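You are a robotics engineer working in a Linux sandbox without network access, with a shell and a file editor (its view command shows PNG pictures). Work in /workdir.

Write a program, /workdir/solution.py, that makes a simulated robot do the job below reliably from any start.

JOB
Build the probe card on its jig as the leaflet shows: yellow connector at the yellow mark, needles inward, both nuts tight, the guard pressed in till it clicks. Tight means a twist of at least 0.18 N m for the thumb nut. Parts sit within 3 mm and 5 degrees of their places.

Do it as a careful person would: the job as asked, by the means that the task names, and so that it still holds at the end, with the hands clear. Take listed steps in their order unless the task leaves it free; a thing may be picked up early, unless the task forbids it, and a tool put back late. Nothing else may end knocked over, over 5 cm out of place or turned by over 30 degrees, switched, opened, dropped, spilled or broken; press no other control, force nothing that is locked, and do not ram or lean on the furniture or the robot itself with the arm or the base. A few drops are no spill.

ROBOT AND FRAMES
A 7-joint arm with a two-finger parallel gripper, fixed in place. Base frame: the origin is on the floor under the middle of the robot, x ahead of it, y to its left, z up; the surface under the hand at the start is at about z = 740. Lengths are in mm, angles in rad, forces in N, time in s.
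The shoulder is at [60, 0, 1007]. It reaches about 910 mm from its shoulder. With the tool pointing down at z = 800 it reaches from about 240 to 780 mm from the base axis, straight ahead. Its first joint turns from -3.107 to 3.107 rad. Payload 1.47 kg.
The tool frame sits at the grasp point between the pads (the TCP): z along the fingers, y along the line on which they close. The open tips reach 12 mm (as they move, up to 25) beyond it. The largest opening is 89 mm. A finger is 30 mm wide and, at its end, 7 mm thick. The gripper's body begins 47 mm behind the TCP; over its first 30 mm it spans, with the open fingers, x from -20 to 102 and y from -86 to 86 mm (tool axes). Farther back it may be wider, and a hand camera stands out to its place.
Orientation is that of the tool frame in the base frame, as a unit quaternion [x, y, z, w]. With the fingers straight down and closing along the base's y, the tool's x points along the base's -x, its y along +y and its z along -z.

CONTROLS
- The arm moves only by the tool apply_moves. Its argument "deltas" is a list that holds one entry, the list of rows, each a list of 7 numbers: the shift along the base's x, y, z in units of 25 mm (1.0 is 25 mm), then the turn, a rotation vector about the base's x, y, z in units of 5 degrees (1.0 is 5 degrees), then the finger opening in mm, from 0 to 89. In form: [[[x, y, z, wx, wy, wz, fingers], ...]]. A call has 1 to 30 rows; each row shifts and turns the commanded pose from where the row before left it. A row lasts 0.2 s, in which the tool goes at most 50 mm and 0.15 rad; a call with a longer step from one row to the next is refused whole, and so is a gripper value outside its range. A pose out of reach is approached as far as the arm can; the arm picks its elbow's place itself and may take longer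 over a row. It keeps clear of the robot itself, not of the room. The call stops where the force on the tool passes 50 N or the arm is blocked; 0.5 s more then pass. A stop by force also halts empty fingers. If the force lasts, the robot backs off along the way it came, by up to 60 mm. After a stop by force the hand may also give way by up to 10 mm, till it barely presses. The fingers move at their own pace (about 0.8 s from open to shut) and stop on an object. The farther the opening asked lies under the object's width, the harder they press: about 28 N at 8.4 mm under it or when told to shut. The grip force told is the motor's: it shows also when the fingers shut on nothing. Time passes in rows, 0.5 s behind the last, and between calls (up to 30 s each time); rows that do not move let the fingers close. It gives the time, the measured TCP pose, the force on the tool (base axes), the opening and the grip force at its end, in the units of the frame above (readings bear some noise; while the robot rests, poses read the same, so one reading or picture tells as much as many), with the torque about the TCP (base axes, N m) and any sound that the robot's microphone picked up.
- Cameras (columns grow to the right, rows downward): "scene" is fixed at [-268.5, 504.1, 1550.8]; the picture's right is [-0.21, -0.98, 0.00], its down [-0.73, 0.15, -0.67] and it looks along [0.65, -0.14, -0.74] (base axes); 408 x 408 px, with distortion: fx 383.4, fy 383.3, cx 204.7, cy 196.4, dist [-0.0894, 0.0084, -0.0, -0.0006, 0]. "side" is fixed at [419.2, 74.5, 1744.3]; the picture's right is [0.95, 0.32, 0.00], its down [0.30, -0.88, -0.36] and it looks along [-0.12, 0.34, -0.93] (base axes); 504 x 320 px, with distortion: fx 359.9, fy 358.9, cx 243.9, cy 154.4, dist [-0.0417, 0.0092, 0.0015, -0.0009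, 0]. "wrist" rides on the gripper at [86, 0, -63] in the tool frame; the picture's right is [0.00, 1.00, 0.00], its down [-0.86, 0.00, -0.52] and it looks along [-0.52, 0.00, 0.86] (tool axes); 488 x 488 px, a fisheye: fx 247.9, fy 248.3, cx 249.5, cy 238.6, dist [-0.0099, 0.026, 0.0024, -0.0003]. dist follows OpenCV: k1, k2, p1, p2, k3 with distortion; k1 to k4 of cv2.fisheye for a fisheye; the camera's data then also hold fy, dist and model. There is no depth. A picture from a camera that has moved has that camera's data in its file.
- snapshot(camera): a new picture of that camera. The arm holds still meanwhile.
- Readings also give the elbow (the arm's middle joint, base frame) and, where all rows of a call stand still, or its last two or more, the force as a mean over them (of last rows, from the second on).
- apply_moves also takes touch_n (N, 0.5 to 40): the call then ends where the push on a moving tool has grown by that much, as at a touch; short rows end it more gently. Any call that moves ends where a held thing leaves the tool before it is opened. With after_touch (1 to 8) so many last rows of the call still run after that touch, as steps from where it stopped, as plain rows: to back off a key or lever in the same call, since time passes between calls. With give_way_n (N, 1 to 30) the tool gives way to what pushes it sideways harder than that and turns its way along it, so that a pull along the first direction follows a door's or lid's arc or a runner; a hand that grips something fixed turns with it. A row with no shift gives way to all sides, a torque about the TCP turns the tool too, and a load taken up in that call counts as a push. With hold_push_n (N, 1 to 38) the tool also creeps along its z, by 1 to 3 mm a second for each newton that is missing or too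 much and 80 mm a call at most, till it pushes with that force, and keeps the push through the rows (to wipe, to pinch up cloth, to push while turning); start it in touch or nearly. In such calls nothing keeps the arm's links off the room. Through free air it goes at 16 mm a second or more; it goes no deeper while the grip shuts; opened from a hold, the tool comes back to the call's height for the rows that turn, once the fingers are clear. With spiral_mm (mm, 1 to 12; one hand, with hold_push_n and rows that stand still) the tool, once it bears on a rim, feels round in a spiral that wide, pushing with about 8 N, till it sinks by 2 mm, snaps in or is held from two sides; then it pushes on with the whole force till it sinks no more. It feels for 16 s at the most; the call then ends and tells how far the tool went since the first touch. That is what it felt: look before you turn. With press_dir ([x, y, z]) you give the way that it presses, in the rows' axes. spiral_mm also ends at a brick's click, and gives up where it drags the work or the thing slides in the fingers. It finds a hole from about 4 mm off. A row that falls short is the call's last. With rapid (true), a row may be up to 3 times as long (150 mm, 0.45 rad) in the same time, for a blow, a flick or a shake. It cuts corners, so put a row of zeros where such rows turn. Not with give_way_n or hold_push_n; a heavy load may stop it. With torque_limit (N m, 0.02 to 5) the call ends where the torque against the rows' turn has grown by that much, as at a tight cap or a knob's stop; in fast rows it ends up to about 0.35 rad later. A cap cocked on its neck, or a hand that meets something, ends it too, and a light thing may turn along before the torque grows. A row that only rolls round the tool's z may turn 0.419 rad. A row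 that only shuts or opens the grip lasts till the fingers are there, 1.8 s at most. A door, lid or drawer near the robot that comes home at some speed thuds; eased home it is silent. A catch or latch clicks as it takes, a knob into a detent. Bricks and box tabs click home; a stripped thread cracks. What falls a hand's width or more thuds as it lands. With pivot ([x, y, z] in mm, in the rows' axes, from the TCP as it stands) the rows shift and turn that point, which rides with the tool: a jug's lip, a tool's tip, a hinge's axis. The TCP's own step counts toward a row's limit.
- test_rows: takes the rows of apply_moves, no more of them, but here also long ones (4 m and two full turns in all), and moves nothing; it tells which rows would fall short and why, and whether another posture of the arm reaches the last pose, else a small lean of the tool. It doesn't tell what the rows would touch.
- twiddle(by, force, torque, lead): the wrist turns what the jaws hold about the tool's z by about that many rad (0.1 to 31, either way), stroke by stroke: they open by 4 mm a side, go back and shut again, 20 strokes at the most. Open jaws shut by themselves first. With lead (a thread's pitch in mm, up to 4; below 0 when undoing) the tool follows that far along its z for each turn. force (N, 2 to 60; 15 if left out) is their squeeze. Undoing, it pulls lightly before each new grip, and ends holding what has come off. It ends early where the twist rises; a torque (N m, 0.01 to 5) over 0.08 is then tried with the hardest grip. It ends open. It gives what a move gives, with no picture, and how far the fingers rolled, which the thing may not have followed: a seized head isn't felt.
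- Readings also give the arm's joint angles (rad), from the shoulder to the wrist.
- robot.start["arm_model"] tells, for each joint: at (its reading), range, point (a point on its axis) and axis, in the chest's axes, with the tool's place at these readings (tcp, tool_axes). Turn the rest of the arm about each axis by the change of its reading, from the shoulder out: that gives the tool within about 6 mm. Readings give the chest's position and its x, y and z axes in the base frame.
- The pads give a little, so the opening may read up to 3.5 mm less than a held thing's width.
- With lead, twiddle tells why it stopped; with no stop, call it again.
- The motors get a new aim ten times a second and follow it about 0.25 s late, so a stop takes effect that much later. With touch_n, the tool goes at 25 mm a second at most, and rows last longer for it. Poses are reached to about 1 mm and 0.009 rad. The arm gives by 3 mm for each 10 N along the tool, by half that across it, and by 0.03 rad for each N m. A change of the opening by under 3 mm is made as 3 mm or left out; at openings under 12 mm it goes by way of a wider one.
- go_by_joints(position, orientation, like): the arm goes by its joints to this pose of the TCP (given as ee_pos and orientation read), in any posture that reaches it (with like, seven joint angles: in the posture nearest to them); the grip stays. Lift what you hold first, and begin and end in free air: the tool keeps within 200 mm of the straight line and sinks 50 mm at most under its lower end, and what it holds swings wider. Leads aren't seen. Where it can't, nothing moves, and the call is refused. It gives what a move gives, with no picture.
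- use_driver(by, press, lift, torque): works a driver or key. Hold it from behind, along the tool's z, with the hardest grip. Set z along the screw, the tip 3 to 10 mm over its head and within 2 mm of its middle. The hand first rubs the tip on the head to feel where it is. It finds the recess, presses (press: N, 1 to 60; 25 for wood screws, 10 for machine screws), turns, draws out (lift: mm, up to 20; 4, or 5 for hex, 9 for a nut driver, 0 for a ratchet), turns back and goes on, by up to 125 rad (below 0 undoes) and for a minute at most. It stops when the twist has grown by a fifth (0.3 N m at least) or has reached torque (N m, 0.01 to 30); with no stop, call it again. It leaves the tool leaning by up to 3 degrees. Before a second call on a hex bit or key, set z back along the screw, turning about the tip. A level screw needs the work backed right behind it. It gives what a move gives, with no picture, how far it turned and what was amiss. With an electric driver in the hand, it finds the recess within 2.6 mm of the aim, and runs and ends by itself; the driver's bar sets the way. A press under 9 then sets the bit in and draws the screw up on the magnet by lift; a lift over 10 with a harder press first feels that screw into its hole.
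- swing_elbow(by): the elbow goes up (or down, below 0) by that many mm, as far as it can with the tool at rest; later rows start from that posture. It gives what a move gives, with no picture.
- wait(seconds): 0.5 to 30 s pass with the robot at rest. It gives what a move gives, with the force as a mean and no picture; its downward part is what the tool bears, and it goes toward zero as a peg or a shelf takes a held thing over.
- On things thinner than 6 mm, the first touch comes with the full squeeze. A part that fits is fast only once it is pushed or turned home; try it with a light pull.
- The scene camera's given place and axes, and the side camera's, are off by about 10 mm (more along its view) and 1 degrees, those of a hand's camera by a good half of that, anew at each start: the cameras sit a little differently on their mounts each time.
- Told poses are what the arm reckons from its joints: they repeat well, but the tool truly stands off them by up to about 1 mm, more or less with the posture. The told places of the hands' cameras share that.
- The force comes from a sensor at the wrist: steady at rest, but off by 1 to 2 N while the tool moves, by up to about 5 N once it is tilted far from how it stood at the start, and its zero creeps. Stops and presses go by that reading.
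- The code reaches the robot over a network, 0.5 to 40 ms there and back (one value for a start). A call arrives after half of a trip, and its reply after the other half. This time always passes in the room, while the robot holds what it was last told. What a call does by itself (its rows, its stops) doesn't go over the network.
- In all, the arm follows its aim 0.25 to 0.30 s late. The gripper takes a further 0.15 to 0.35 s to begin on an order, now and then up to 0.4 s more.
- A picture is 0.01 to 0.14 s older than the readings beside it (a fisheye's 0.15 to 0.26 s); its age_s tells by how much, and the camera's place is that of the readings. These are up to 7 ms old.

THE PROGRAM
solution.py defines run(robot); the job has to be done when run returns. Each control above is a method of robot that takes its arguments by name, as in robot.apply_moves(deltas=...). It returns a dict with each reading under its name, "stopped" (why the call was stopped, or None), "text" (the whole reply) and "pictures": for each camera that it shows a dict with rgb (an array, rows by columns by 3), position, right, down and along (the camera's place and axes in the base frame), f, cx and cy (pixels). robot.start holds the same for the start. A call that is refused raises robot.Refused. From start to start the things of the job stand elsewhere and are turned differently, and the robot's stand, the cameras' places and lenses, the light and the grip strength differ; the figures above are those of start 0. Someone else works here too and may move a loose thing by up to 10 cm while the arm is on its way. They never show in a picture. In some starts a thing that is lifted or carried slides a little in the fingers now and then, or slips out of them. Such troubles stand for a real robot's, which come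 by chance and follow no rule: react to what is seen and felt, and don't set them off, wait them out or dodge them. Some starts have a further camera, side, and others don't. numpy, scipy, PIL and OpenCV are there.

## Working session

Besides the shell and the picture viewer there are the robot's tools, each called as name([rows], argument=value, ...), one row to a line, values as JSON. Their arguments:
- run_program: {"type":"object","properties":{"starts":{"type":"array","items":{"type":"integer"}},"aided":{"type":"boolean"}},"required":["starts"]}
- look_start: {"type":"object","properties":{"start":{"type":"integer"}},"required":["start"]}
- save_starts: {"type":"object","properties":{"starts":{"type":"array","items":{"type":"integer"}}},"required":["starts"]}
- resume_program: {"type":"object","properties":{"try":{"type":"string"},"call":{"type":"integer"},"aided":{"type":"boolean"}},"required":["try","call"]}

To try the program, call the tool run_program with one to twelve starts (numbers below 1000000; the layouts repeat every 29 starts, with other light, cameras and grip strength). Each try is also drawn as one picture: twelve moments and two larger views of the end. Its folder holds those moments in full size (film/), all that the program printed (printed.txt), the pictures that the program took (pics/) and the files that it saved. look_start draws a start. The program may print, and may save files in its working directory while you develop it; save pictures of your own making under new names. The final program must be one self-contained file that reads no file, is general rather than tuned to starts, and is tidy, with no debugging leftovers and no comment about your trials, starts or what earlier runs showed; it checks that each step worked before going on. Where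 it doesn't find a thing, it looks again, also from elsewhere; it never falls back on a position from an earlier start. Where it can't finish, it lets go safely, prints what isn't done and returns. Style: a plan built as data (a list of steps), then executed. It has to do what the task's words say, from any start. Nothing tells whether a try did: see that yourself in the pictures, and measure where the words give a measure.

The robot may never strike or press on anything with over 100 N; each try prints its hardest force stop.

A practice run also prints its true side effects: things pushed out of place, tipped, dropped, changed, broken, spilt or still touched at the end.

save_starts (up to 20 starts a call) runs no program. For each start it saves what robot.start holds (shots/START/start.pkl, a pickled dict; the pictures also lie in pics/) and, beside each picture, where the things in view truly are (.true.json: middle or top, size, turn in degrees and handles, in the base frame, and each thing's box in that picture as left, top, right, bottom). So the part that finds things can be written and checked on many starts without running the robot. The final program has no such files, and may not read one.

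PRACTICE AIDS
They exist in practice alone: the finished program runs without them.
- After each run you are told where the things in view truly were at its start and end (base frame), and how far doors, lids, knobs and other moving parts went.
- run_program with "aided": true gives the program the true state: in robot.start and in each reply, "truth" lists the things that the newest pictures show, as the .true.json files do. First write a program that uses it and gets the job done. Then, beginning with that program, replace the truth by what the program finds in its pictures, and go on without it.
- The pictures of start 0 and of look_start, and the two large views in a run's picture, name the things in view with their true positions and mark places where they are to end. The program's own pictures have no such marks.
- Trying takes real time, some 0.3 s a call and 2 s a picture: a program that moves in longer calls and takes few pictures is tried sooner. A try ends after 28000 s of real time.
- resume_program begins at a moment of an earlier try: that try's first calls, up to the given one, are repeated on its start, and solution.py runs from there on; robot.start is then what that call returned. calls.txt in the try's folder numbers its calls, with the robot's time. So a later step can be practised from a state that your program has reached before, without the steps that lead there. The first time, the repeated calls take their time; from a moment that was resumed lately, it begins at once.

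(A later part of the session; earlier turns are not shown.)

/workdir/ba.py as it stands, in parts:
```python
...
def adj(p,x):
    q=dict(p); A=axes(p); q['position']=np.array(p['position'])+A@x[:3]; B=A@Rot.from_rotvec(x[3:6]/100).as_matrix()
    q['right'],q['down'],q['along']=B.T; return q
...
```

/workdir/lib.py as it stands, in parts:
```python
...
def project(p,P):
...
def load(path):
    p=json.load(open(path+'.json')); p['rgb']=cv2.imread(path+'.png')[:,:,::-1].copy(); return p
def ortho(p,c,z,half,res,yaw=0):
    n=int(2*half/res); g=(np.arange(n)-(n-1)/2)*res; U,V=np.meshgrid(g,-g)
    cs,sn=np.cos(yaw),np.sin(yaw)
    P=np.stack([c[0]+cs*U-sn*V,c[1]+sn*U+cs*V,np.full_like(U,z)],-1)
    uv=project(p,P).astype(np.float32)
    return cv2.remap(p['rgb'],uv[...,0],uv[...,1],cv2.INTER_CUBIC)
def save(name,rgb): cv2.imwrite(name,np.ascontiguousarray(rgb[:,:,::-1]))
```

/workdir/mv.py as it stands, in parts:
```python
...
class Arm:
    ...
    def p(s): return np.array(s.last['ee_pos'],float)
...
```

View /workdir/tmp/a.png

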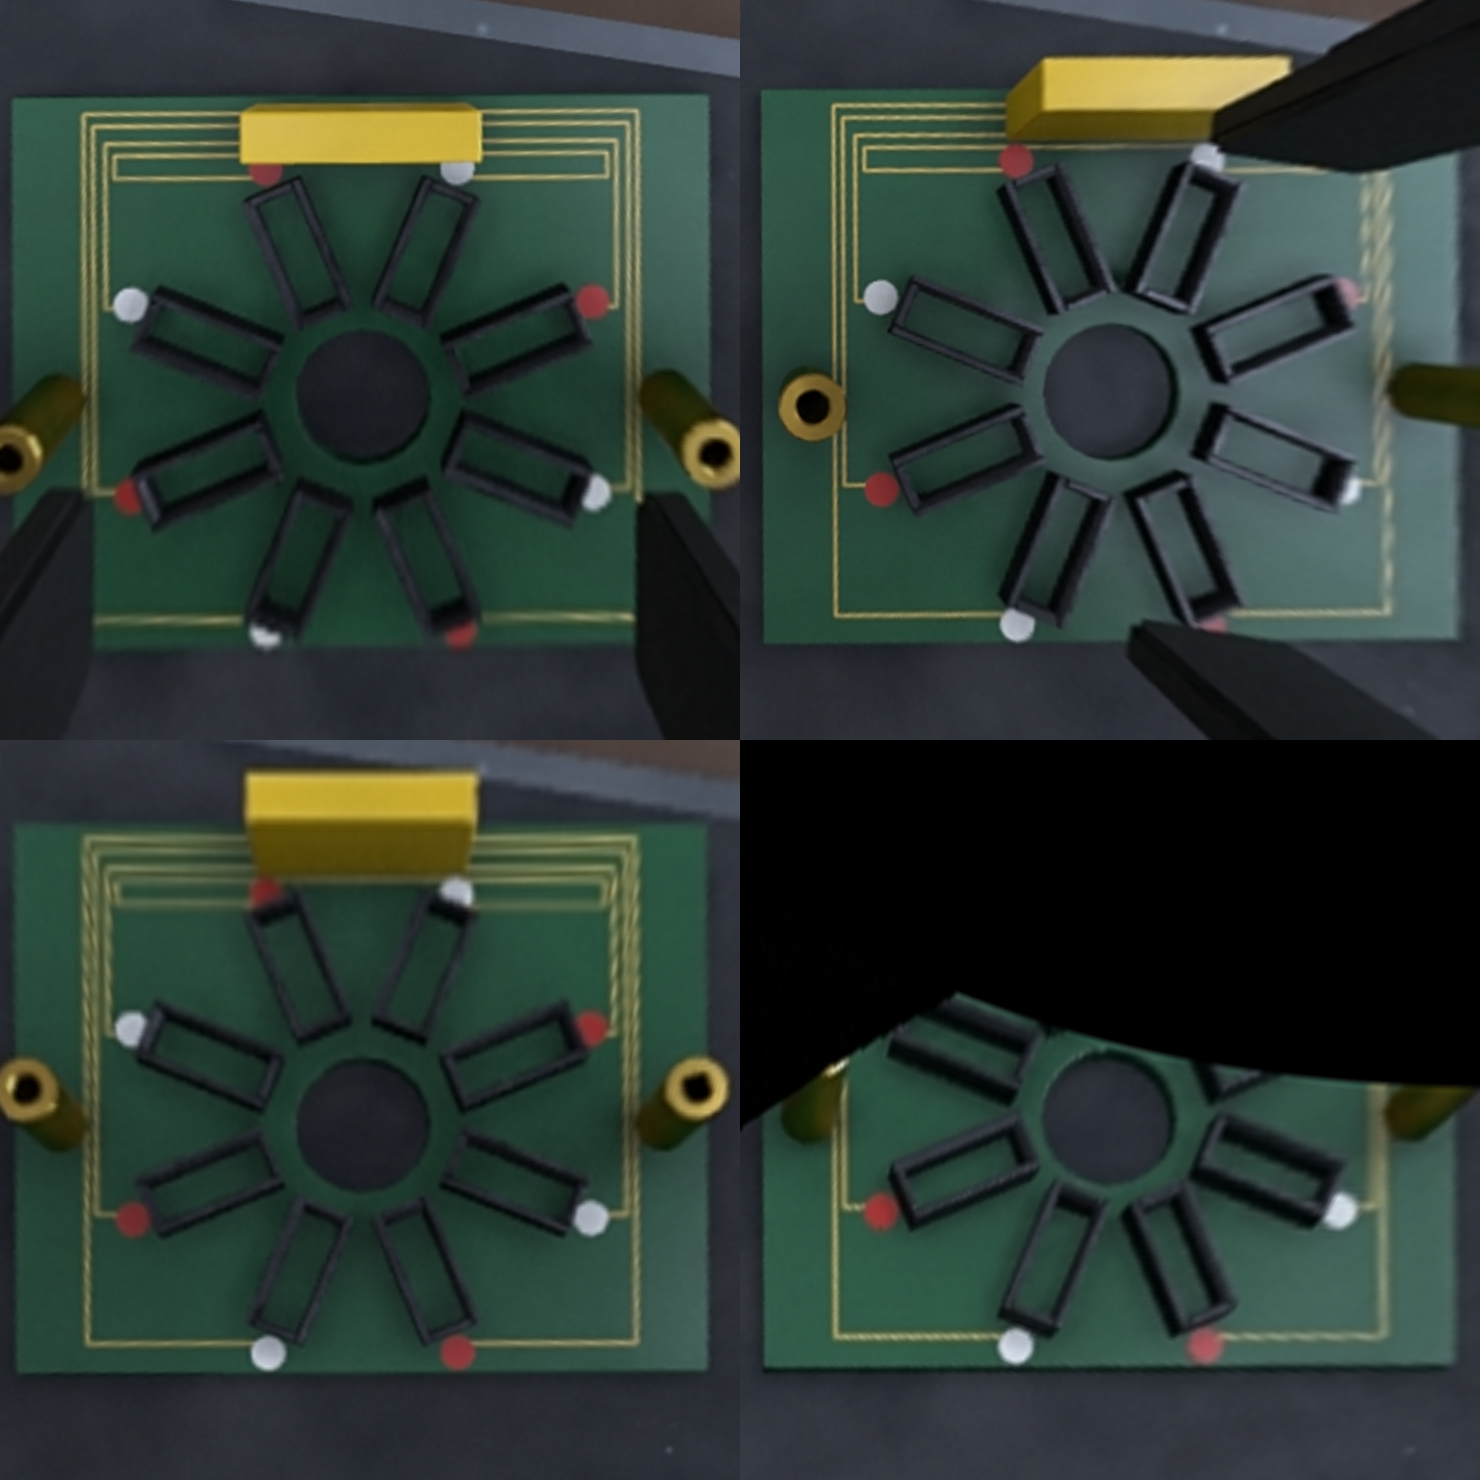

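View /workdir/tmp/b.png

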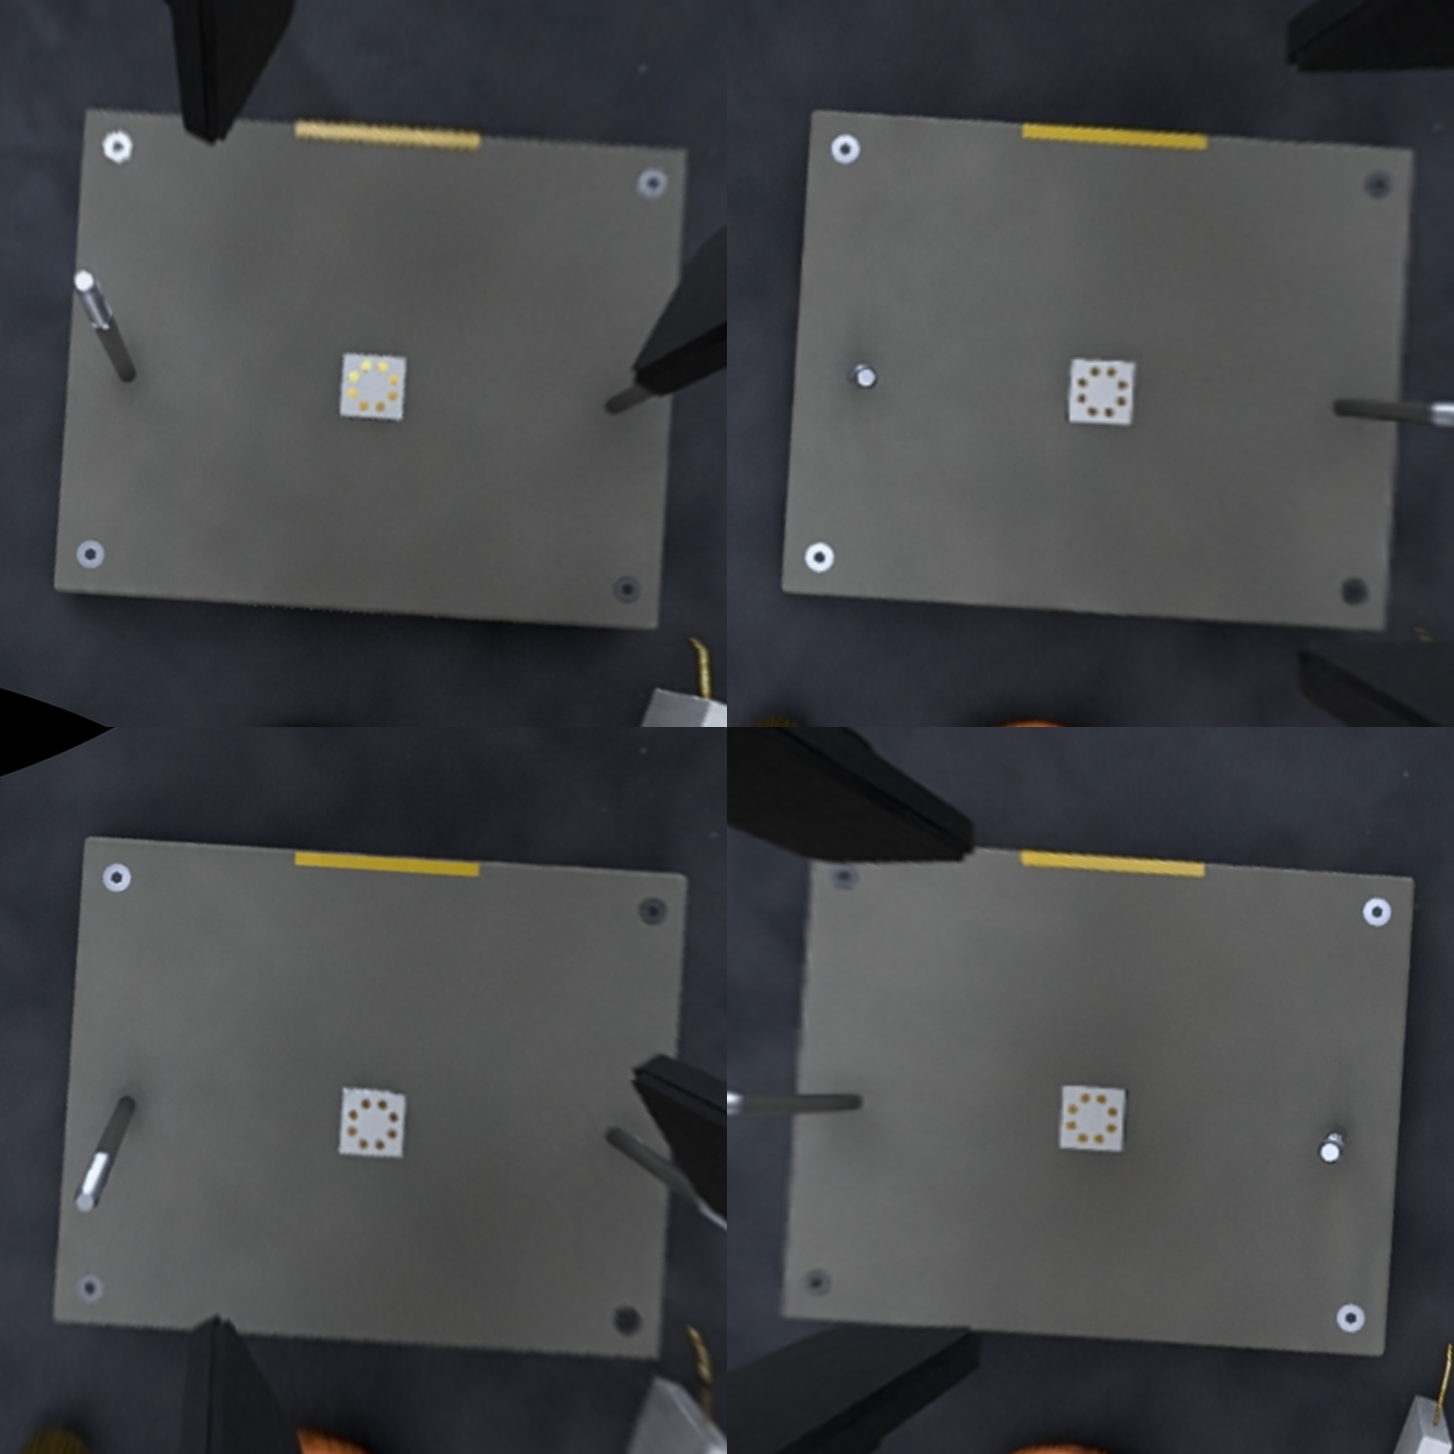

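```bash
cd /workdir; cat > geo.py <<'E'
from lib import *
from ba import adj
from scipy.optimize import least_squares
from scipy.ndimage import gaussian_filter1d, map_coordinates
import glob
LUM=np.array([1,1,1.])/3; GREEN=np.array([-1,1,0.]); YEL=np.array([.5,.5,-1.]); RED=np.array([1,-1,0.]); BLUE=np.array([-1,0,1.])
def line(a,b,n,w,trim=0.1,ridge=0):
    a=np.array(a,float);b=np.array(b,float); t=np.linspace(trim,1-trim,n)[:,None]; T=(b-a)/np.linalg.norm(b-a)
    return np.c_[a+t*(b-a),np.tile(T,(n,1)),np.tile(w,(n,1)),np.full(n,ridge)]
def rect(x0,x1,y0,y1,z,n,w,**k):
    c=[(x0,y0,z),(x1,y0,z),(x1,y1,z),(x0,y1,z)]
    return np.vstack([line(c[i],c[(i+1)%4],n,w,**k) for i in range(4)])
def circ(x,y,z,r,n,w,a0=0,a1=2*np.pi):
    a=a0+(np.arange(n)+.5)*(a1-a0)/n
    return np.c_[x+r*np.cos(a),y+r*np.sin(a),np.full(n,z),-np.sin(a),np.cos(a),0*a,np.tile(w,(n,1)),0*a]
def place(E,x,y,yaw,z=0):
    R=Rot.from_euler('z',yaw,degrees=True).as_matrix(); E=E.copy(); E[:,:3]=E[:,:3]@R.T+[x,y,z]; E[:,3:6]=E[:,3:6]@R.T; return E
def valid(uv):
    u,v=uv.T; return (np.hypot(u-249,v-239)<262)&(u>4)&(u<483)&(v>4)&(v<400)&~((v>280)&((u<172)|(u>325)))
def measure(p,E,rng,minc=3):
    uv=project(p,E[:,:3]); t=project(p,E[:,:3]+E[:,3:6]*.1)-uv; t/=np.linalg.norm(t,axis=1,keepdims=True)
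    n=np.c_[t[:,1],-t[:,0]]   # toward the left of the tangent seen from above (inside of ccw outline)
    s=np.arange(-rng-2,rng+2.01,.25); img=p['rgb'].astype(np.float32); pr=0
    for k in (-1,0,1):
        q=(uv[:,None]+n[:,None]*s[None,:,None]+k*t[:,None]).astype(np.float32)
        pr=pr+cv2.remap(img,q[...,0],q[...,1],cv2.INTER_CUBIC)/3
    f=np.einsum('nsc,nc->ns',pr,E[:,6:9])
    g=np.where(E[:,9:10]>0,-gaussian_filter1d(f,3.5,axis=1,order=2)*16,gaussian_filter1d(f,2.5,axis=1,order=1)*4)
    g=g[:,7:-7]; s=s[7:-7]; i=np.clip(g.argmax(1),1,len(s)-2); r=np.arange(len(g))
    a,b,c=g[r,i-1],g[r,i],g[r,i+1]; ok=(b>minc)&(b>=a)&(b>=c)&valid(uv)
    off=s[i]+.25*.5*(a-c)/np.minimum(a-2*b+c,-1e-6)
    return ok,uv+n*off[:,None],n
def fit(model,g,free,views,rngs=(5,3,2,1.5),cal=None,per=None,sig=(.6,.6,.6,.1,.1,.1)):
    """views: dict name->pic. cal: 6-vector to fit or None"""
    g=dict(g); names=list(views); x=np.r_[[g[k] for k in free],np.zeros(6) if cal is None else cal,np.zeros(6*len(names)) if per else []]; nf=len(free)
    def cams(x): return [adj(views[k],(x[nf:nf+6] if cal is not None else np.zeros(6))+(x[nf+6+6*i:nf+12+6*i] if per else 0)) for i,k in enumerate(names)]
    for rng in rngs:
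        E=model({**g,**dict(zip(free,x))}); ms=[measure(p,E,rng) for p in cams(x)]
        def res(x):
            E=model({**g,**dict(zip(free,x))})
            r=[np.sum((project(p,E[ok,:3])-m[ok])*n[ok],1) for p,(ok,m,n) in zip(cams(x),ms)]
            return np.r_[np.concatenate(r),(x[:nf]-[g[k] for k in free])*.01,x[nf:nf+6]*.001,(x[nf+6:].reshape(-1,6)/sig).ravel()*.3]
        r=least_squares(res,x,loss='soft_l1' if rng>2.5 else 'cauchy',f_scale=.3,max_nfev=12); x=r.x
        print('rng',rng,'n',len(r.fun),'med',np.median(np.abs(r.fun)).round(3))
    g.update(zip(free,x)); print({k:round(float(g[k]),2) for k in free}); print('cal',x[nf:nf+6])
    if per:
        for k,v in zip(names,x[nf+6:].reshape(-1,6)): print(k,v)
    return g,x[nf:nf+6],dict(zip(names,cams(x)))
def draw(p,E,sc=3,box=None,col=(255,0,255)):
    uv=project(p,E[:,:3]); im=cv2.resize(p['rgb'],None,fx=sc,fy=sc,interpolation=cv2.INTER_CUBIC)
    for u in uv: cv2.circle(im,tuple(np.int32(((u+.5)*sc-.5)*16)),12,col,-1,cv2.LINE_AA,4)
    if box is not None: im=im[box[1]*sc:box[3]*sc,box[0]*sc:box[2]*sc]
    return im[::-1,::-1]
E
cat > g1.py <<'E'
from geo import *
V={f[5:8]+f[-13:-10]:load(f[:-4]) for f in sorted(glob.glob('runs/005_start0/pics/*wrist.png'))[3:-4]}
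def jig(g):
    E=[rect(-g['jw'],g['jw'],-g['jd0'],g['jd1'],g['jz'],25,LUM),rect(-g['c'],g['c'],-g['c'],g['c'],g['cz'],6,LUM,trim=.15),rect(-g['mw'],g['mw'],g['m0'],g['m1'],g['jz'],6,YEL,trim=.3)]
    for sx in(-1,1):
        for y in(-g['sy0'],g['sy1']): E.append(circ(sx*g['sx'],y,g['jz']+.2,g['sr'],12,LUM))
    return place(np.vstack(E),g['jx'],g['jy'],g['ja'])
def board(g):
    z=g['bz']
    E=[rect(-g['bw'],g['bw'],-g['bd0'],g['bd1'],z,25,GREEN),circ(0,0,z,g['hr'],24,-GREEN)]
    for k in range(8):
        a=np.radians(22.5+45*k); E.append(circ(g['dR']*np.cos(a),g['dR']*np.sin(a),z+.1,g['dr'],8,RED if k%2==0 else LUM,a-1.6,a+1.6))
    for s in(-1,1):
        E+=[circ(s*g['ux'],0,g['uz'],g['ur'],16,np.array([1,0,0.])),circ(s*g['ux'],0,g['uz'],g['ui'],12,-LUM)]
    return place(np.vstack(E),g['bx'],g['by'],g['ba'])
g=dict(jw=98,jd0=72,jd1=86,jz=756,c=10,cz=757,mw=30,m0=81,m1=85.5,sx=87,sy0=60,sy1=74,sr=4.5,jx=402,jy=460,ja=-44.6,
  bz=743,bw=92,bd0=67,bd1=79,hr=17.5,dR=66,dr=4.5,ux=79,uz=761,ur=7,ui=3.7,bx=248.5,by=625.5,ba=54)
M=lambda g:np.vstack([jig(g),board(g)])
if __name__=='__main__':
    g,cal,C=fit(M,g,['jx','jy','ja','jz','bx','by','ba'],V,rngs=(10,8,5),cal=np.array([.8,2,-6,-.4,.57,-.1]))
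    g,cal,C=fit(M,g,list(g),V,rngs=(5,3,2),cal=cal)
    g,cal,C=fit(M,g,list(g),V,rngs=(2,1.5),cal=cal,per=True)
    pickle.dump((g,cal,C),open('tmp/g1.pkl','wb'))
    save('tmp/a.png',np.hstack([draw(C[k],M(g),2,(0,0,488,400)) for k in ('005042','005068')]))
E
time python3 g1.py
```

```text
rng 10 n 4441 med 0.7
rng 8 n 4301 med 0.604
rng 5 n 4196 med 0.552
{'jx': 399.87, 'jy': 459.94, 'ja': -44.89, 'jz': 754.14, 'bx': 246.86, 'by': 625.48, 'ba': 54.15}
cal [ 0.95  0.46 -3.49 -0.45  0.34 -0.03]
rng 5 n 4222 med 0.277
rng 3 n 4200 med 0.268
rng 2 n 4180 med 0.259
{'jw': 99.6, 'jd0': 72.91, 'jd1': 86.34, 'jz': 767.56, 'c': 10.07, 'cz': 769.92, 'mw': 30.14, 'm0': 81.86, 'm1': 86.23, 'sx': 87.97, 'sy0': 60.2, 'sy1': 73.85, 'sr': 4.46, 'jx': 400.32, 'jy': 459.78, 'ja': -44.79, 'bz': 757.33, 'bw': 91.86, 'bd0': 66.01, 'bd1': 80.01, 'hr': 17.57, 'dR': 65.58, 'dr': 4.48, 'ux': 79.88, 'uz': 775.38, 'ur': 7.27, 'ui': 3.57, 'bx': 247.03, 'by': 625.19, 'ba': 54.16}
cal [  0.86   7.41 -16.12  -0.54   0.4    0.03]
rng 2 n 4281 med 0.154
rng 1.5 n 4269 med 0.154
{'jw': 99.65, 'jd0': 72.75, 'jd1': 86.52, 'jz': 767.45, 'c': 10.07, 'cz': 769.85, 'mw': 30.26, 'm0': 81.95, 'm1': 86.43, 'sx': 88.1, 'sy0': 60.17, 'sy1': 74.04, 'sr': 4.46, 'jx': 400.56, 'jy': 459.67, 'ja': -44.91, 'bz': 757.08, 'bw': 91.94, 'bd0': 66.02, 'bd1': 79.85, 'hr': 17.65, 'dR': 65.7, 'dr': 4.44, 'ux': 79.91, 'uz': 775.17, 'ur': 7.25, 'ui': 3.64, 'bx': 247.51, 'by': 625.5, 'ba': 54.1}
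cal [  0.87   7.58 -16.03  -0.57   0.3    0.14]
005007 [ 0.57 -1.09  0.34 -0.36 -0.02  0.06]
005042 [-0.08 -0.19  0.29  0.02  0.04 -0.04]
005044 [ 0.23 -0.14  0.07 -0.07  0.04 -0.03]
005047 [-0.17 -0.02 -0.31  0.03  0.41  0.16]
005049 [ 0.18 -0.12 -0.37  0.28  0.02  0.06]
005052 [ 0.29 -0.08 -0.51  0.17 -0.06  0.01]
005054 [-0.13 -0.06 -0.53  0.01 -0.18  0.01]
005058 [ 0.    0.56 -0.31  0.12 -0.35 -0.26]
005061 [-0.3   0.51 -0.2   0.42 -0.2  -0.23]
005063 [ 0.    0.6  -0.65  0.78  0.26  0.07]
005066 [-0.27  0.28 -0.15  0.35  0.6   0.25]
005068 [-0.2   0.12  0.35 -0.07  0.43  0.21]
005070 [-0.31  0.02  0.44 -0.03  0.33  0.  ]
005073 [ 0.04 -0.    0.22 -0.02  0.02 -0.07]
005075 [ 0.27 -0.1   0.3  -0.03 -0.09 -0.19]
005077 [-0.09 -0.03  0.34 -0.   -0.01 -0.08]
005082 [ 0.19 -0.6   0.18 -0.2  -0.   -0.01]
real	0m11.901s
user	0m17.959s
sys	0m0.127s
```

View /workdir/tmp/a.png

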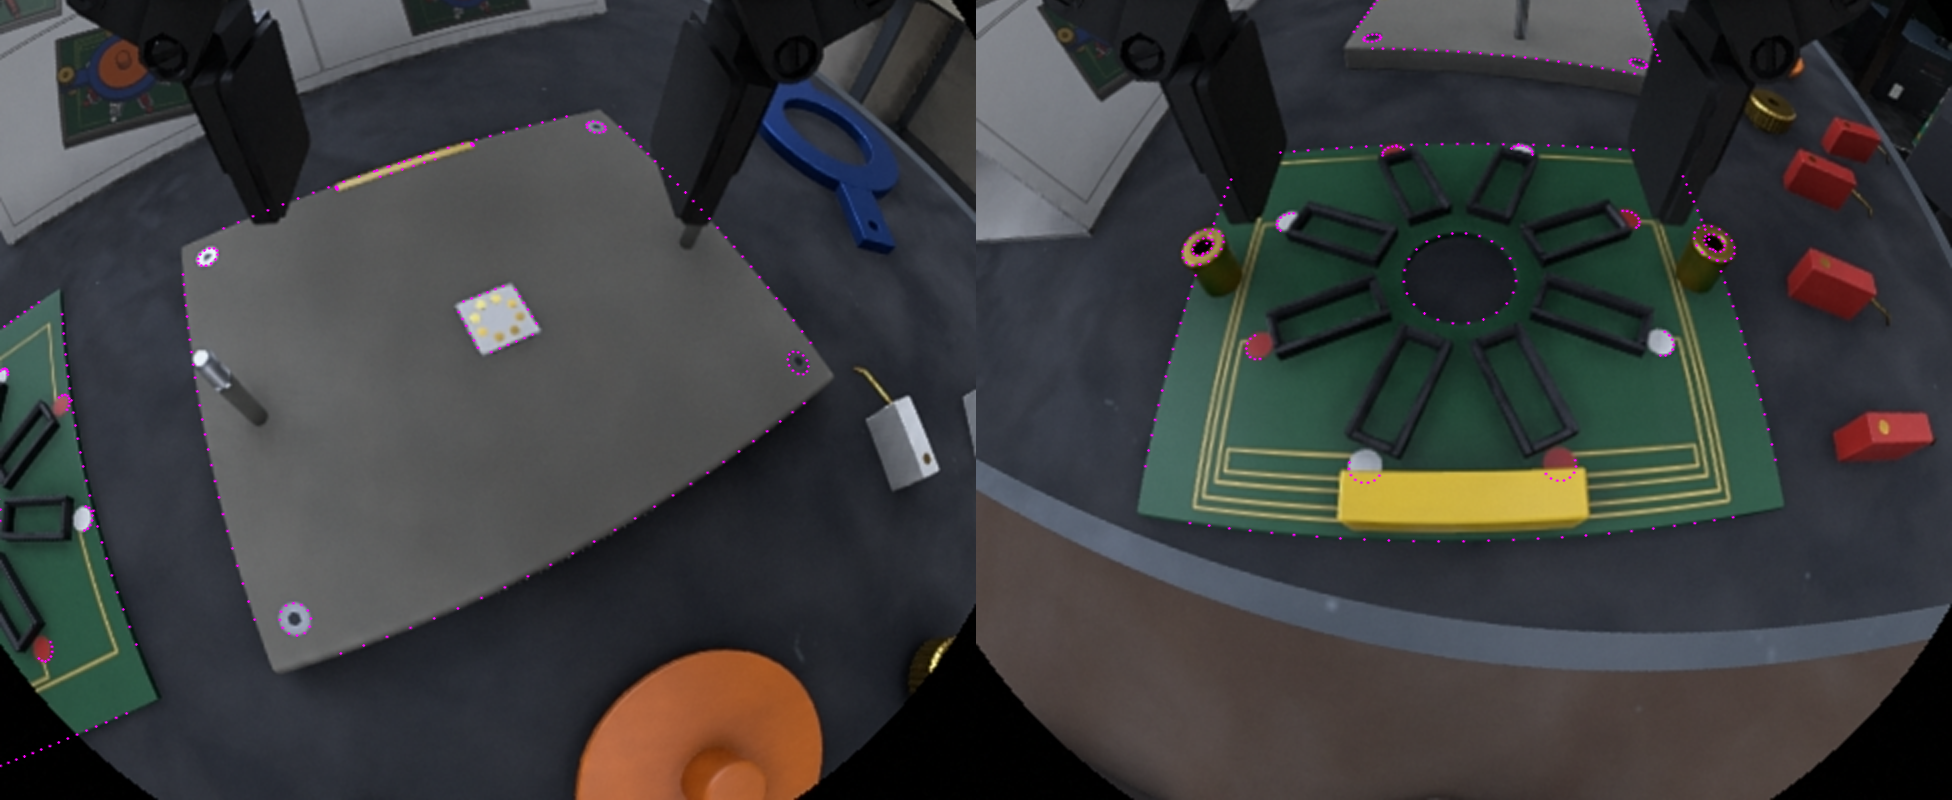

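```bash
cd /workdir; python3 - <<'E'
import re
s=open('geo.py').read()
s=s.replace("""def cams(x): return [adj(views[k],""","""def lens(p,x):
        G={**g,**dict(zip(free,x))}; q=dict(p); q['f']=p['f']+G.get('df',0); q['fy']=p['fy']+G.get('df',0)+G.get('dfy',0); q['cx']=p['cx']+G.get('dcx',0); q['cy']=p['cy']+G.get('dcy',0); q['dist']=np.array(p['dist'])+[G.get('dk1',0)/100,G.get('dk2',0)/100,0,0]; return q
    def cams(x): return [adj(lens(views[k],x),""")
open('geo.py','w').write(s)
E
cat > g2.py <<'E'
from g1 import *
g,cal,C=pickle.load(open('tmp/g1.pkl','rb'))
dz=g['bz']-743
for k in('jz','cz','bz','uz'): g[k]-=dz
cal[:3]+=dz*np.array([0,-.517,.856])
free=[k for k in g if k!='bz']
g,cal,C=fit(M,g,free,V,rngs=(2,1.5),cal=cal,per=True,sig=(.6,.6,.6,.05,.05,.05))
pickle.dump((g,cal,C),open('tmp/g2.pkl','wb'))
g.update(df=0,dfy=0,dcx=0,dcy=0,dk1=0)
g,cal,C=fit(M,g,free+['df','dfy','dcx','dcy','dk1'],V,rngs=(2,1.5,1.5),cal=cal,per=True,sig=(.6,.6,.6,.05,.05,.05))
pickle.dump((g,cal,C),open('tmp/g3.pkl','wb'))
E
python3 g2.py
```

```text
rng 2 n 4286 med 0.156
rng 1.5 n 4267 med 0.156
{'jw': 99.66, 'jd0': 72.76, 'jd1': 86.52, 'jz': 753.35, 'c': 10.07, 'cz': 755.74, 'mw': 30.25, 'm0': 81.95, 'm1': 86.42, 'sx': 88.11, 'sy0': 60.18, 'sy1': 74.05, 'sr': 4.46, 'jx': 400.52, 'jy': 459.71, 'ja': -44.91, 'bw': 91.95, 'bd0': 66.01, 'bd1': 79.87, 'hr': 17.65, 'dR': 65.71, 'dr': 4.43, 'ux': 79.91, 'uz': 761.1, 'ur': 7.25, 'ui': 3.63, 'bx': 247.46, 'by': 625.53, 'ba': 54.1}
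cal [ 0.86  0.29 -3.99 -0.57  0.31  0.14]
005007 [ 0.55 -1.05  0.37 -0.35 -0.01  0.05]
005042 [-0.03 -0.25  0.28  0.01  0.02 -0.02]
005044 [ 0.22 -0.15  0.05 -0.02  0.02 -0.03]
005047 [-0.2  -0.02 -0.26  0.01  0.38  0.13]
005049 [ 0.25 -0.1  -0.34  0.29  0.01  0.04]
005052 [ 0.16 -0.11 -0.47  0.15 -0.03  0.01]
005054 [-0.19 -0.08 -0.5   0.01 -0.18  0.01]
005058 [-0.01  0.57 -0.28  0.09 -0.35 -0.25]
005061 [-0.28  0.46 -0.22  0.41 -0.2  -0.22]
005063 [ 0.02  0.65 -0.65  0.8   0.22  0.04]
005066 [-0.28  0.36 -0.15  0.38  0.59  0.24]
005068 [-0.2   0.15  0.31 -0.03  0.42  0.2 ]
005070 [-0.37  0.02  0.4  -0.01  0.34  0.  ]
005073 [ 0.13  0.07  0.25 -0.01  0.02 -0.04]
005075 [ 0.24 -0.11  0.26 -0.01 -0.05 -0.17]
005077 [-0.07 -0.06  0.3   0.   -0.   -0.05]
005082 [ 0.18 -0.56  0.2  -0.18 -0.   -0.01]
rng 2 n 4290 med 0.155
rng 1.5 n 4273 med 0.156
rng 1.5 n 4271 med 0.156
{'jw': 99.67, 'jd0': 72.76, 'jd1': 86.53, 'jz': 753.38, 'c': 10.09, 'cz': 755.71, 'mw': 30.27, 'm0': 81.98, 'm1': 86.48, 'sx': 88.11, 'sy0': 60.19, 'sy1': 74.05, 'sr': 4.46, 'jx': 400.57, 'jy': 459.74, 'ja': -44.85, 'bw': 91.85, 'bd0': 65.98, 'bd1': 79.82, 'hr': 17.65, 'dR': 65.66, 'dr': 4.43, 'ux': 79.95, 'uz': 760.99, 'ur': 7.25, 'ui': 3.64, 'bx': 247.44, 'by': 625.35, 'ba': 54.15, 'df': 1.52, 'dfy': 0.48, 'dcx': 0.08, 'dcy': -0.27, 'dk1': -0.2}
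cal [ 0.77 -0.3  -5.17 -0.78  0.38  0.02]
005007 [ 0.61 -1.11 -0.1  -0.3  -0.    0.04]
005042 [ 0.01 -0.13  0.37  0.01  0.04 -0.02]
005044 [ 0.31 -0.16 -0.13 -0.01  0.02 -0.03]
005047 [-0.26  0.01 -0.23  0.    0.43  0.22]
005049 [ 0.24 -0.18 -0.53  0.28  0.    0.13]
005052 [ 0.14 -0.15 -0.39  0.08 -0.04  0.02]
005054 [-0.19 -0.08 -0.63  0.   -0.17 -0.  ]
005058 [ 0.02  0.51 -0.04  0.06 -0.33 -0.21]
005061 [-0.16  0.43 -0.25  0.47 -0.17 -0.16]
005063 [ 0.11  0.9  -0.26  0.78  0.23  0.09]
005066 [-0.33  0.28 -0.05  0.3   0.6   0.32]
005068 [-0.37  0.18  0.7  -0.14  0.45  0.22]
005070 [-0.34 -0.1   0.37 -0.01  0.25  0.03]
005073 [ 0.06  0.08  0.5  -0.02  0.01 -0.02]
005075 [ 0.18 -0.06  0.56  0.   -0.04 -0.12]
005077 [-0.13  0.02  0.65 -0.01 -0.01 -0.03]
005082 [ 0.23 -0.47  0.09 -0.13  0.01 -0.01]
```

```bash
cd /workdir; python3 - <<'E'
from geo import *
g,cal,C=pickle.load(open('tmp/g2.pkl','rb'))
ims=[]
def near(k,n=0):
    p=C[k]; d=[]
    for j in range(8):
        a=g['ba']+22.5+45*j; c=np.array([g['bx'],g['by']])+43*np.array([np.cos(np.radians(a)),np.sin(np.radians(a))]); d.append((np.linalg.norm(c-p['position'][:2]),a,c))
    d.sort(key=lambda x:x[0]); _,a,c=d[n]
    print(k,np.round(Rot.from_euler('z',-a,degrees=True).apply(p['position']-np.r_[c,743]),1))
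    im=ortho(p,c,748,25,0.1,np.radians(a))
    for t in range(-20,21,5):
        cv2.line(im,(250+t*10,0),(250+t*10,10),(255,255,0)); cv2.line(im,(0,250+t*10),(10,250+t*10),(255,255,0))
    return np.clip((im/255.)**.6*300,0,255).astype(np.uint8)
save('tmp/a.png',np.vstack([np.hstack([near(*k) for k in ks]) for ks in ((('005075',0),('005075',1),('005075',2)),(('005077',0),('005058',0),('005063',0)))]))
im=C['005042']['rgb'][150:260,350:410][::-1,::-1]; im2=load('runs/004_start0/pics/047_wrist')['rgb'][200:330,140:360][::-1,::-1]; im3=load('runs/004_start0/pics/058_wrist')['rgb'][130:320,200:450][::-1,::-1]
a=cv2.resize(im,None,fx=7,fy=7,interpolation=cv2.INTER_CUBIC); b=cv2.resize(im3,None,fx=4,fy=4,interpolation=cv2.INTER_CUBIC)
save('tmp/b.png',np.hstack([a[:760],b]))
E
```

```text
005075 [-14.4   0.9 109.5]
005075 [-22.2 -19.6 109.5]
005075 [-23.4  20.8 109.5]
005077 [ 43.6  15.4 108. ]
005058 [ 35.2  30.5 124.5]
005063 [ 40.7 -31.3 125.2]
```

View /workdir/tmp/a.png

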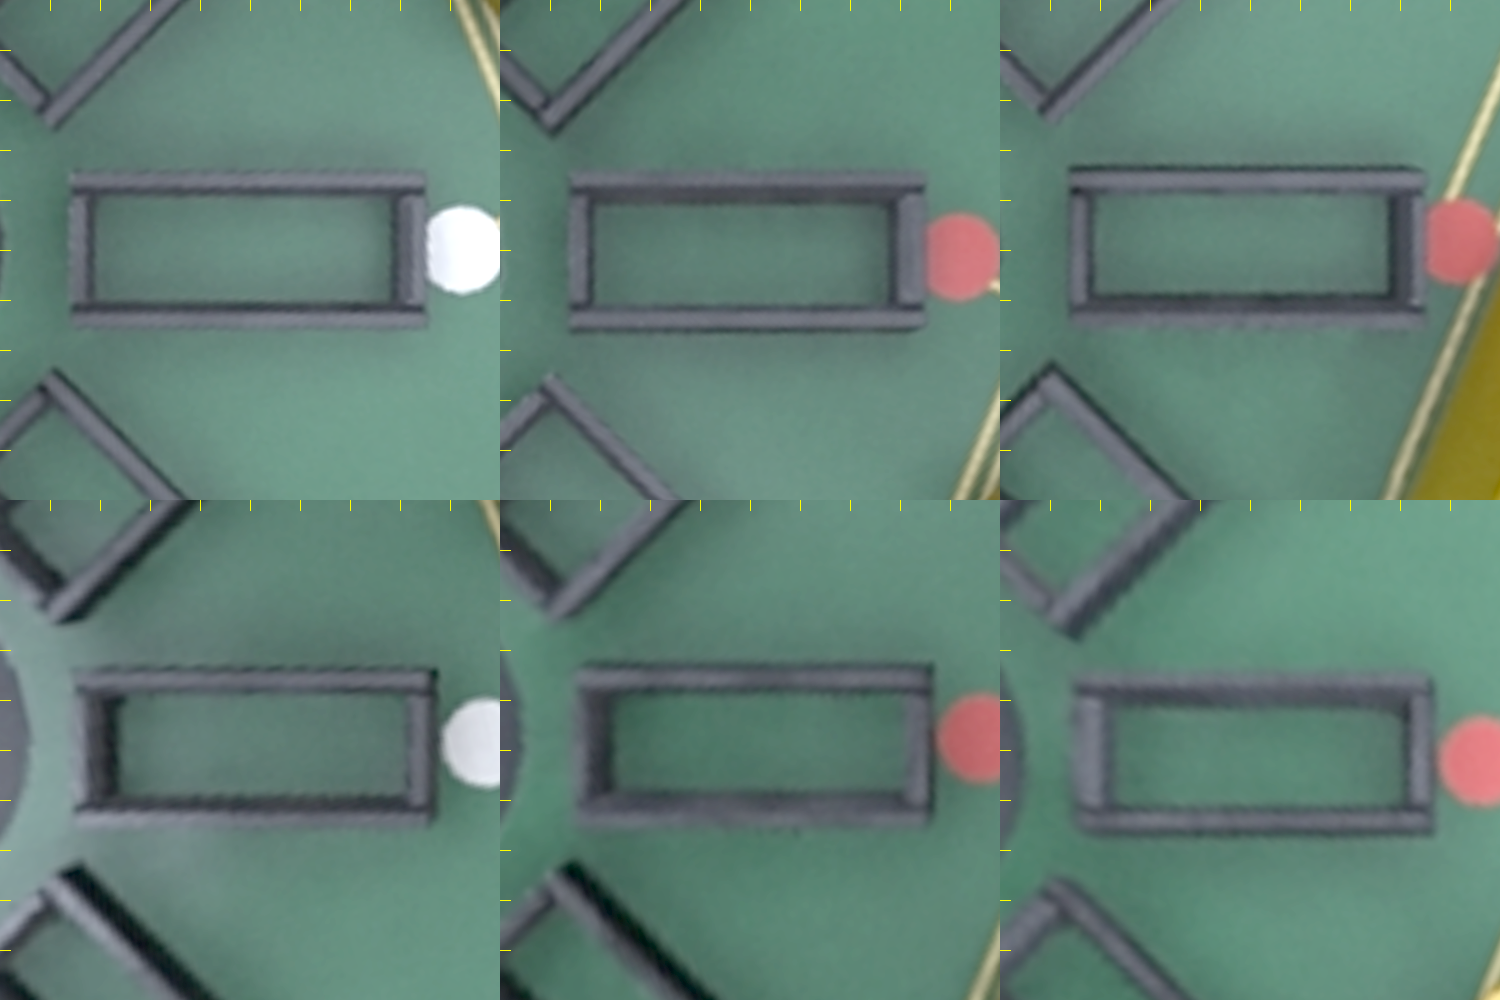

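View /workdir/tmp/b.png

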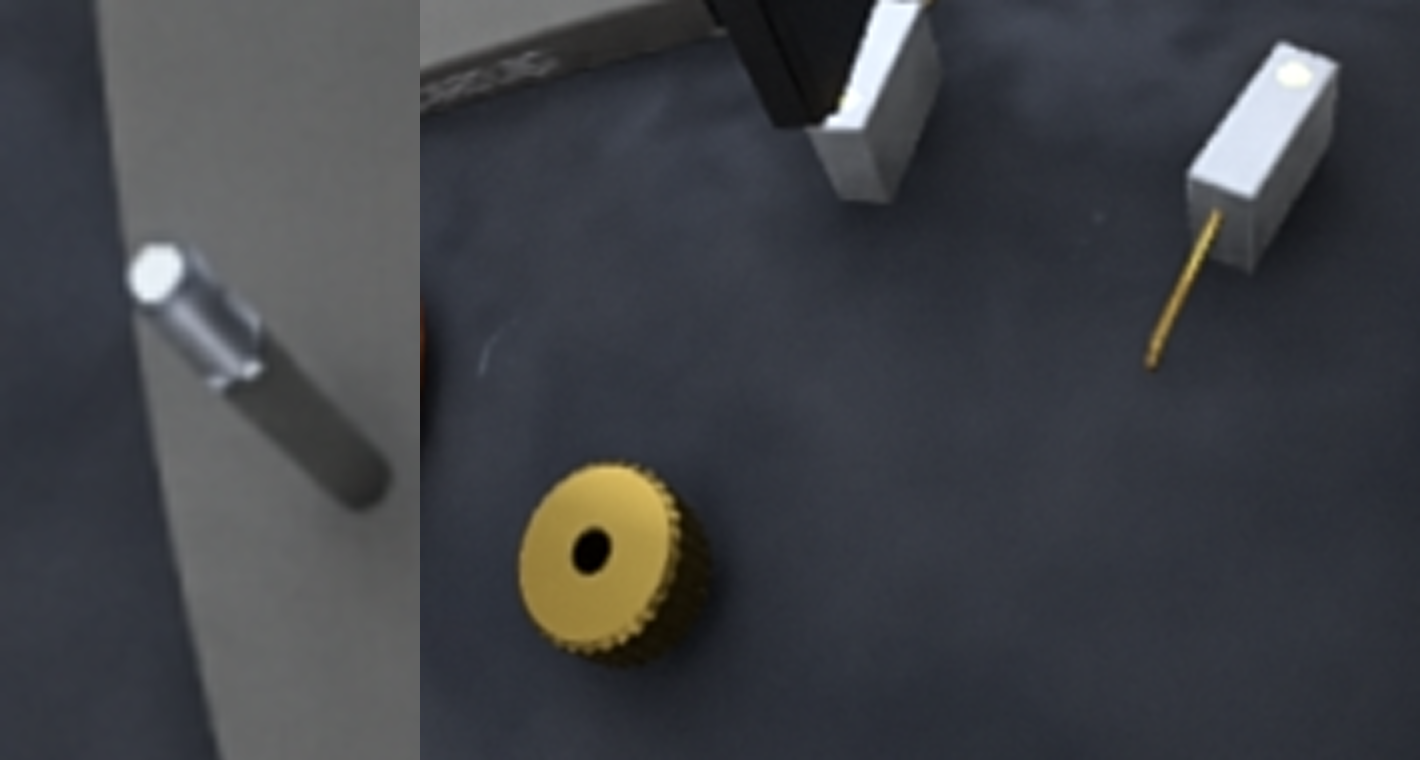

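```bash
cd /workdir; cat > mv.py <<'E'
import numpy as np, cv2, pickle
from scipy.spatial.transform import Rotation as Rot
np.set_printoptions(precision=2,suppress=True,linewidth=200)
Z=np.array([0,0,1.])
def hd(y): return np.array([np.cos(np.radians(y)),np.sin(np.radians(y)),0])
def down(yaw,pitch=0):
    return Rot.from_euler('z',yaw,degrees=True)*Rot.from_euler('y',-pitch,degrees=True)*Rot.from_quat([0,1,0,0])
class Arm:
    def __init__(s,robot):
        s.r=robot; s.last=robot.start; s.w=89 if robot.start['finger_force']<5 else 0; s.cp=s.p; s.cR=s.R
    @property
    def p(s): return np.array(s.last['ee_pos'],float)
    @property
    def R(s): return Rot.from_quat(s.last['orientation'])
    def go(s,p=None,R=None,w=None,step=40,rest=0,quiet=False,**kw):
        p=s.cp if p is None else np.array(p,float); R=s.cR if R is None else R
        if w is not None: s.w=w
        d=p-s.cp; rv=(R*s.cR.inv()).as_rotvec()
        n=int(max(1,np.ceil(np.linalg.norm(d)/step),np.ceil(np.linalg.norm(rv)/0.14)))
        rows=[list(d/n/25)+list(np.degrees(rv)/n/5)+[s.w]]*n+[[0]*6+[s.w]]*rest
        s.cp=p; s.cR=R
        for i in range(0,len(rows),30):
            s.last=s.r.apply_moves(deltas=[[[float(x) for x in r] for r in rows[i:i+30]]],**kw)
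            if s.last['stopped']: print('STOP',s.last['stopped']); s.cp=s.p; break
        if not quiet: print('go',p,'->',s.p,'rot err',np.degrees((R*s.R.inv()).as_rotvec()),'w',s.last['width'],s.last['finger_force'],'F',s.last['force'],s.last['ft_torque'],'q',s.last['joint angles'], {k:v for k,v in s.last.items() if k not in('stopped', 'text', 'time', 'ee_pos', 'orientation', 'force', 'ft_torque', 'width', 'finger_force', 'joint angles', 'elbow','chest position', 'chest axes', 'truth', 'pictures')} or '')
        return s.last
    def snap(s,c='wrist'):
        r=s.r.snapshot(camera=c); return r['pictures'][c]
E
cat mv.py > solution.py; cat >> solution.py <<'E'
def run(robot):
    a=Arm(robot)
    J=np.array([400.5,459.7,0.])
    a.go(J+Z*900,down(-45))
    P=J+hd(45)*45
    a.go(P+Z*800,down(-45))
    for w in (89,70,50,35,25,15,0):
        a.go(P+Z*790,w=w,rest=5)
        r=a.go(P+Z*755,step=2,touch_n=2)
        if w==89: print(r['text'])
        a.go(rest=2); a.go(P+Z*790)
    a.go(P+Z*860,w=0)
    T=np.array([560,450,0.])
    a.go(T+Z*860,down(-45)); a.go(T+Z*775,rest=2); a.go(T+Z*750,step=1,touch_n=2); a.go(T+Z*860,w=89)
    for P in ((603,313),(419,240),(326,275),(290,359)):
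        P=np.r_[P,0]
        for y in (-20,-110,-200):
            a.go(P+Z*805+hd(y)*20,down(y),rest=4,quiet=True); a.snap()
        a.go(P+Z*850,down(-100))
    for P in ((290,359),(326,275)):
        P=np.r_[P,0]
        a.go(P+Z*850-hd(10)*80,down(10,30)); a.go(P+Z*790-hd(10)*80,down(10,35),rest=4); a.snap(); a.go(P+Z*850-hd(10)*80,down(10,30))
E
```

```text
(no output)
```

run_program(starts=[0], aided=true)

```text
start 0: the program ran to its end; ended at 128 s after 71 calls; force stops 0; side effects: none; picture: runs/007_start0/film.png
truly, at the start (base frame, mm): probe board middle [244.0, 630.0, 751.0], turned 54.0 degrees; red probe middle [186.0, 457.0, 749.0], turned 35.0 degrees; white probe middle [416.0, 307.0, 749.0], turned -152.0 degrees; red probe middle [191.0, 393.0, 749.0], turned 49.0 degrees; white probe middle [430.0, 145.0, 749.0], turned 131.0 degrees; red probe middle [154.0, 513.0, 749.0], turned 33.0 degrees; white probe middle [419.0, 240.0, 749.0], turned 8.0 degrees; red probe middle [110.0, 547.0, 749.0], turned 48.0 degrees; white probe middle [502.0, 185.0, 749.0], turned -11.0 degrees; clamp ring middle [603.0, 313.0, 744.0], turned -169.0 degrees; thumb nut middle [239.0, 436.0, 747.0], turned 79.0 degrees; thumb nut middle [326.0, 275.0, 747.0], turned 169.0 degrees; needle guard middle [290.0, 359.0, 753.0], turned 116.0 degrees
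truly, at the end (base frame, mm): probe board middle [244.0, 630.0, 751.0], turned 54.0 degrees; red probe middle [186.0, 457.0, 749.0], turned 35.0 degrees; white probe middle [416.0, 307.0, 749.0], turned -152.0 degrees; red probe middle [191.0, 393.0, 749.0], turned 49.0 degrees; white probe middle [430.0, 145.0, 749.0], turned 131.0 degrees; red probe middle [154.0, 513.0, 749.0], turned 33.0 degrees; white probe middle [419.0, 240.0, 749.0], turned 8.0 degrees; red probe middle [110.0, 547.0, 749.0], turned 48.0 degrees; white probe middle [502.0, 185.0, 749.0], turned -11.0 degrees; clamp ring middle [603.0, 313.0, 744.0], turned -169.0 degrees; thumb nut middle [239.0, 436.0, 747.0], turned 79.0 degrees; thumb nut middle [326.0, 275.0, 747.0], turned 169.0 degrees; needle guard middle [290.0, 359.0, 753.0], turned 116.0 degrees
 z of": [5.061, -1.571]}
go [603. 313. 850.] -> [602.9 312.5 850.3] rot err [-0.15  0.18 -0.02] w 88.3 0.1 F [0.1, -0.1, 0.0] [0.0, 0.02, -0.01] q [0.833, 0.684, -0.415, 1.473, 0.3, 1.045, -1.049] {"joints allow a turn about the tool's z of": [4.363, -2.269]}
go [419. 240. 850.] -> [419.1 240.  851. ] rot err [-0.16  0.01  0.14] w 88.3 0.1 F [0.1, 0.0, -0.2] [-0.01, 0.02, 0.0] q [0.951, 0.051, -0.363, 2.349, 0.028, 0.744, -0.827] {"joints allow a turn about the tool's z of": [3.84, -2.094]}
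go [326. 275. 850.] -> [326.7 274.8 851.5] rot err [-0.16  0.01 -0.02] w 88.3 0.1 F [0.1, 0.0, -0.3] [-0.01, 0.01, 0.0] q [0.906, -0.105, -0.106, 2.524, -0.014, 0.719, -0.588] {"joints allow a turn about the tool's z of": [3.665, -2.443]}
go [290. 359. 850.] -> [289.9 357.9 852.3] rot err [-0.18 -0.15  0.14] w 88.3 0.0 F [0.2, 0.0, -0.2] [-0.02, 0.03, 0.0] q [1.112, 0.028, -0.113, 2.37, 0.01, 0.745, -0.405] {"joints allow a turn about the tool's z of": [3.316, -2.618]}
go [211.22 345.11 850.  ] -> [210.6 344.4 851.7] rot err [-0.09  0.02  0.12] w 88.3 0.0 F [0.4, -0.6, 0.3] [0.06, 0.07, 0.05] q [1.229, -0.195, 0.099, 2.693, -0.88, 0.606, -1.255] {"joints allow a turn about the tool's z of": [4.363, -1.745]}
go [211.22 345.11 790.  ] -> [210.8 344.3 791.9] rot err [-0.39 -0.24  0.25] w 88.3 0.0 F [0.4, -0.5, 0.4] [0.03, 0.09, 0.05] q [1.182, 0.028, 0.159, 2.663, -1.293, 0.581, -0.806] {'mean force': [0.38, -0.45, 0.2], "joints allow a turn about the tool's z of": [3.84, -2.094]}
go [211.22 345.11 850.  ] -> [210.6 344.4 851.3] rot err [-0.12  0.02  0.23] w 88.3 0.1 F [0.4, -0.2, 0.1] [0.02, 0.05, 0.03] q [1.257, -0.192, 0.075, 2.691, -0.89, 0.611, -1.243] {"joints allow a turn about the tool's z of": [4.363, -1.745]}
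go [247.22 261.11 850.  ] -> [246.3 260.4 851.6] rot err [-0.12  0.02  0.23] w 88.3 0.1 F [0.3, -0.4, 0.3] [0.04, 0.08, 0.05] q [1.145, -0.466, -0.058, 2.939, -0.965, 0.536, -1.405] {"joints allow a turn about the tool's z of": [4.887, -1.745]}
go [247.22 261.11 790.  ] -> [246.2 260.3 791.2] rot err [-0.06 -0.32  0.35] w 88.3 0.2 F [0.2, -0.4, 0.3] [0.04, 0.06, 0.05] q [0.988, -0.168, 0.099, 2.885, -1.518, 0.454, -0.803] {'mean force': [0.23, -0.41, 0.14], "joints allow a turn about the tool's z of": [3.84, -2.269]}
go [247.22 261.11 850.  ] -> [245.8 259.8 850.9] rot err [-0.17 -0.02  0.46] w 88.3 0.0 F [0.4, -0.8, 0.0] [0.07, 0.08, 0.06] q [1.127, -0.464, -0.038, 2.941, -0.956, 0.529, -1.405] {"joints allow a turn about the tool's z of": [4.712, -1.745]}
```

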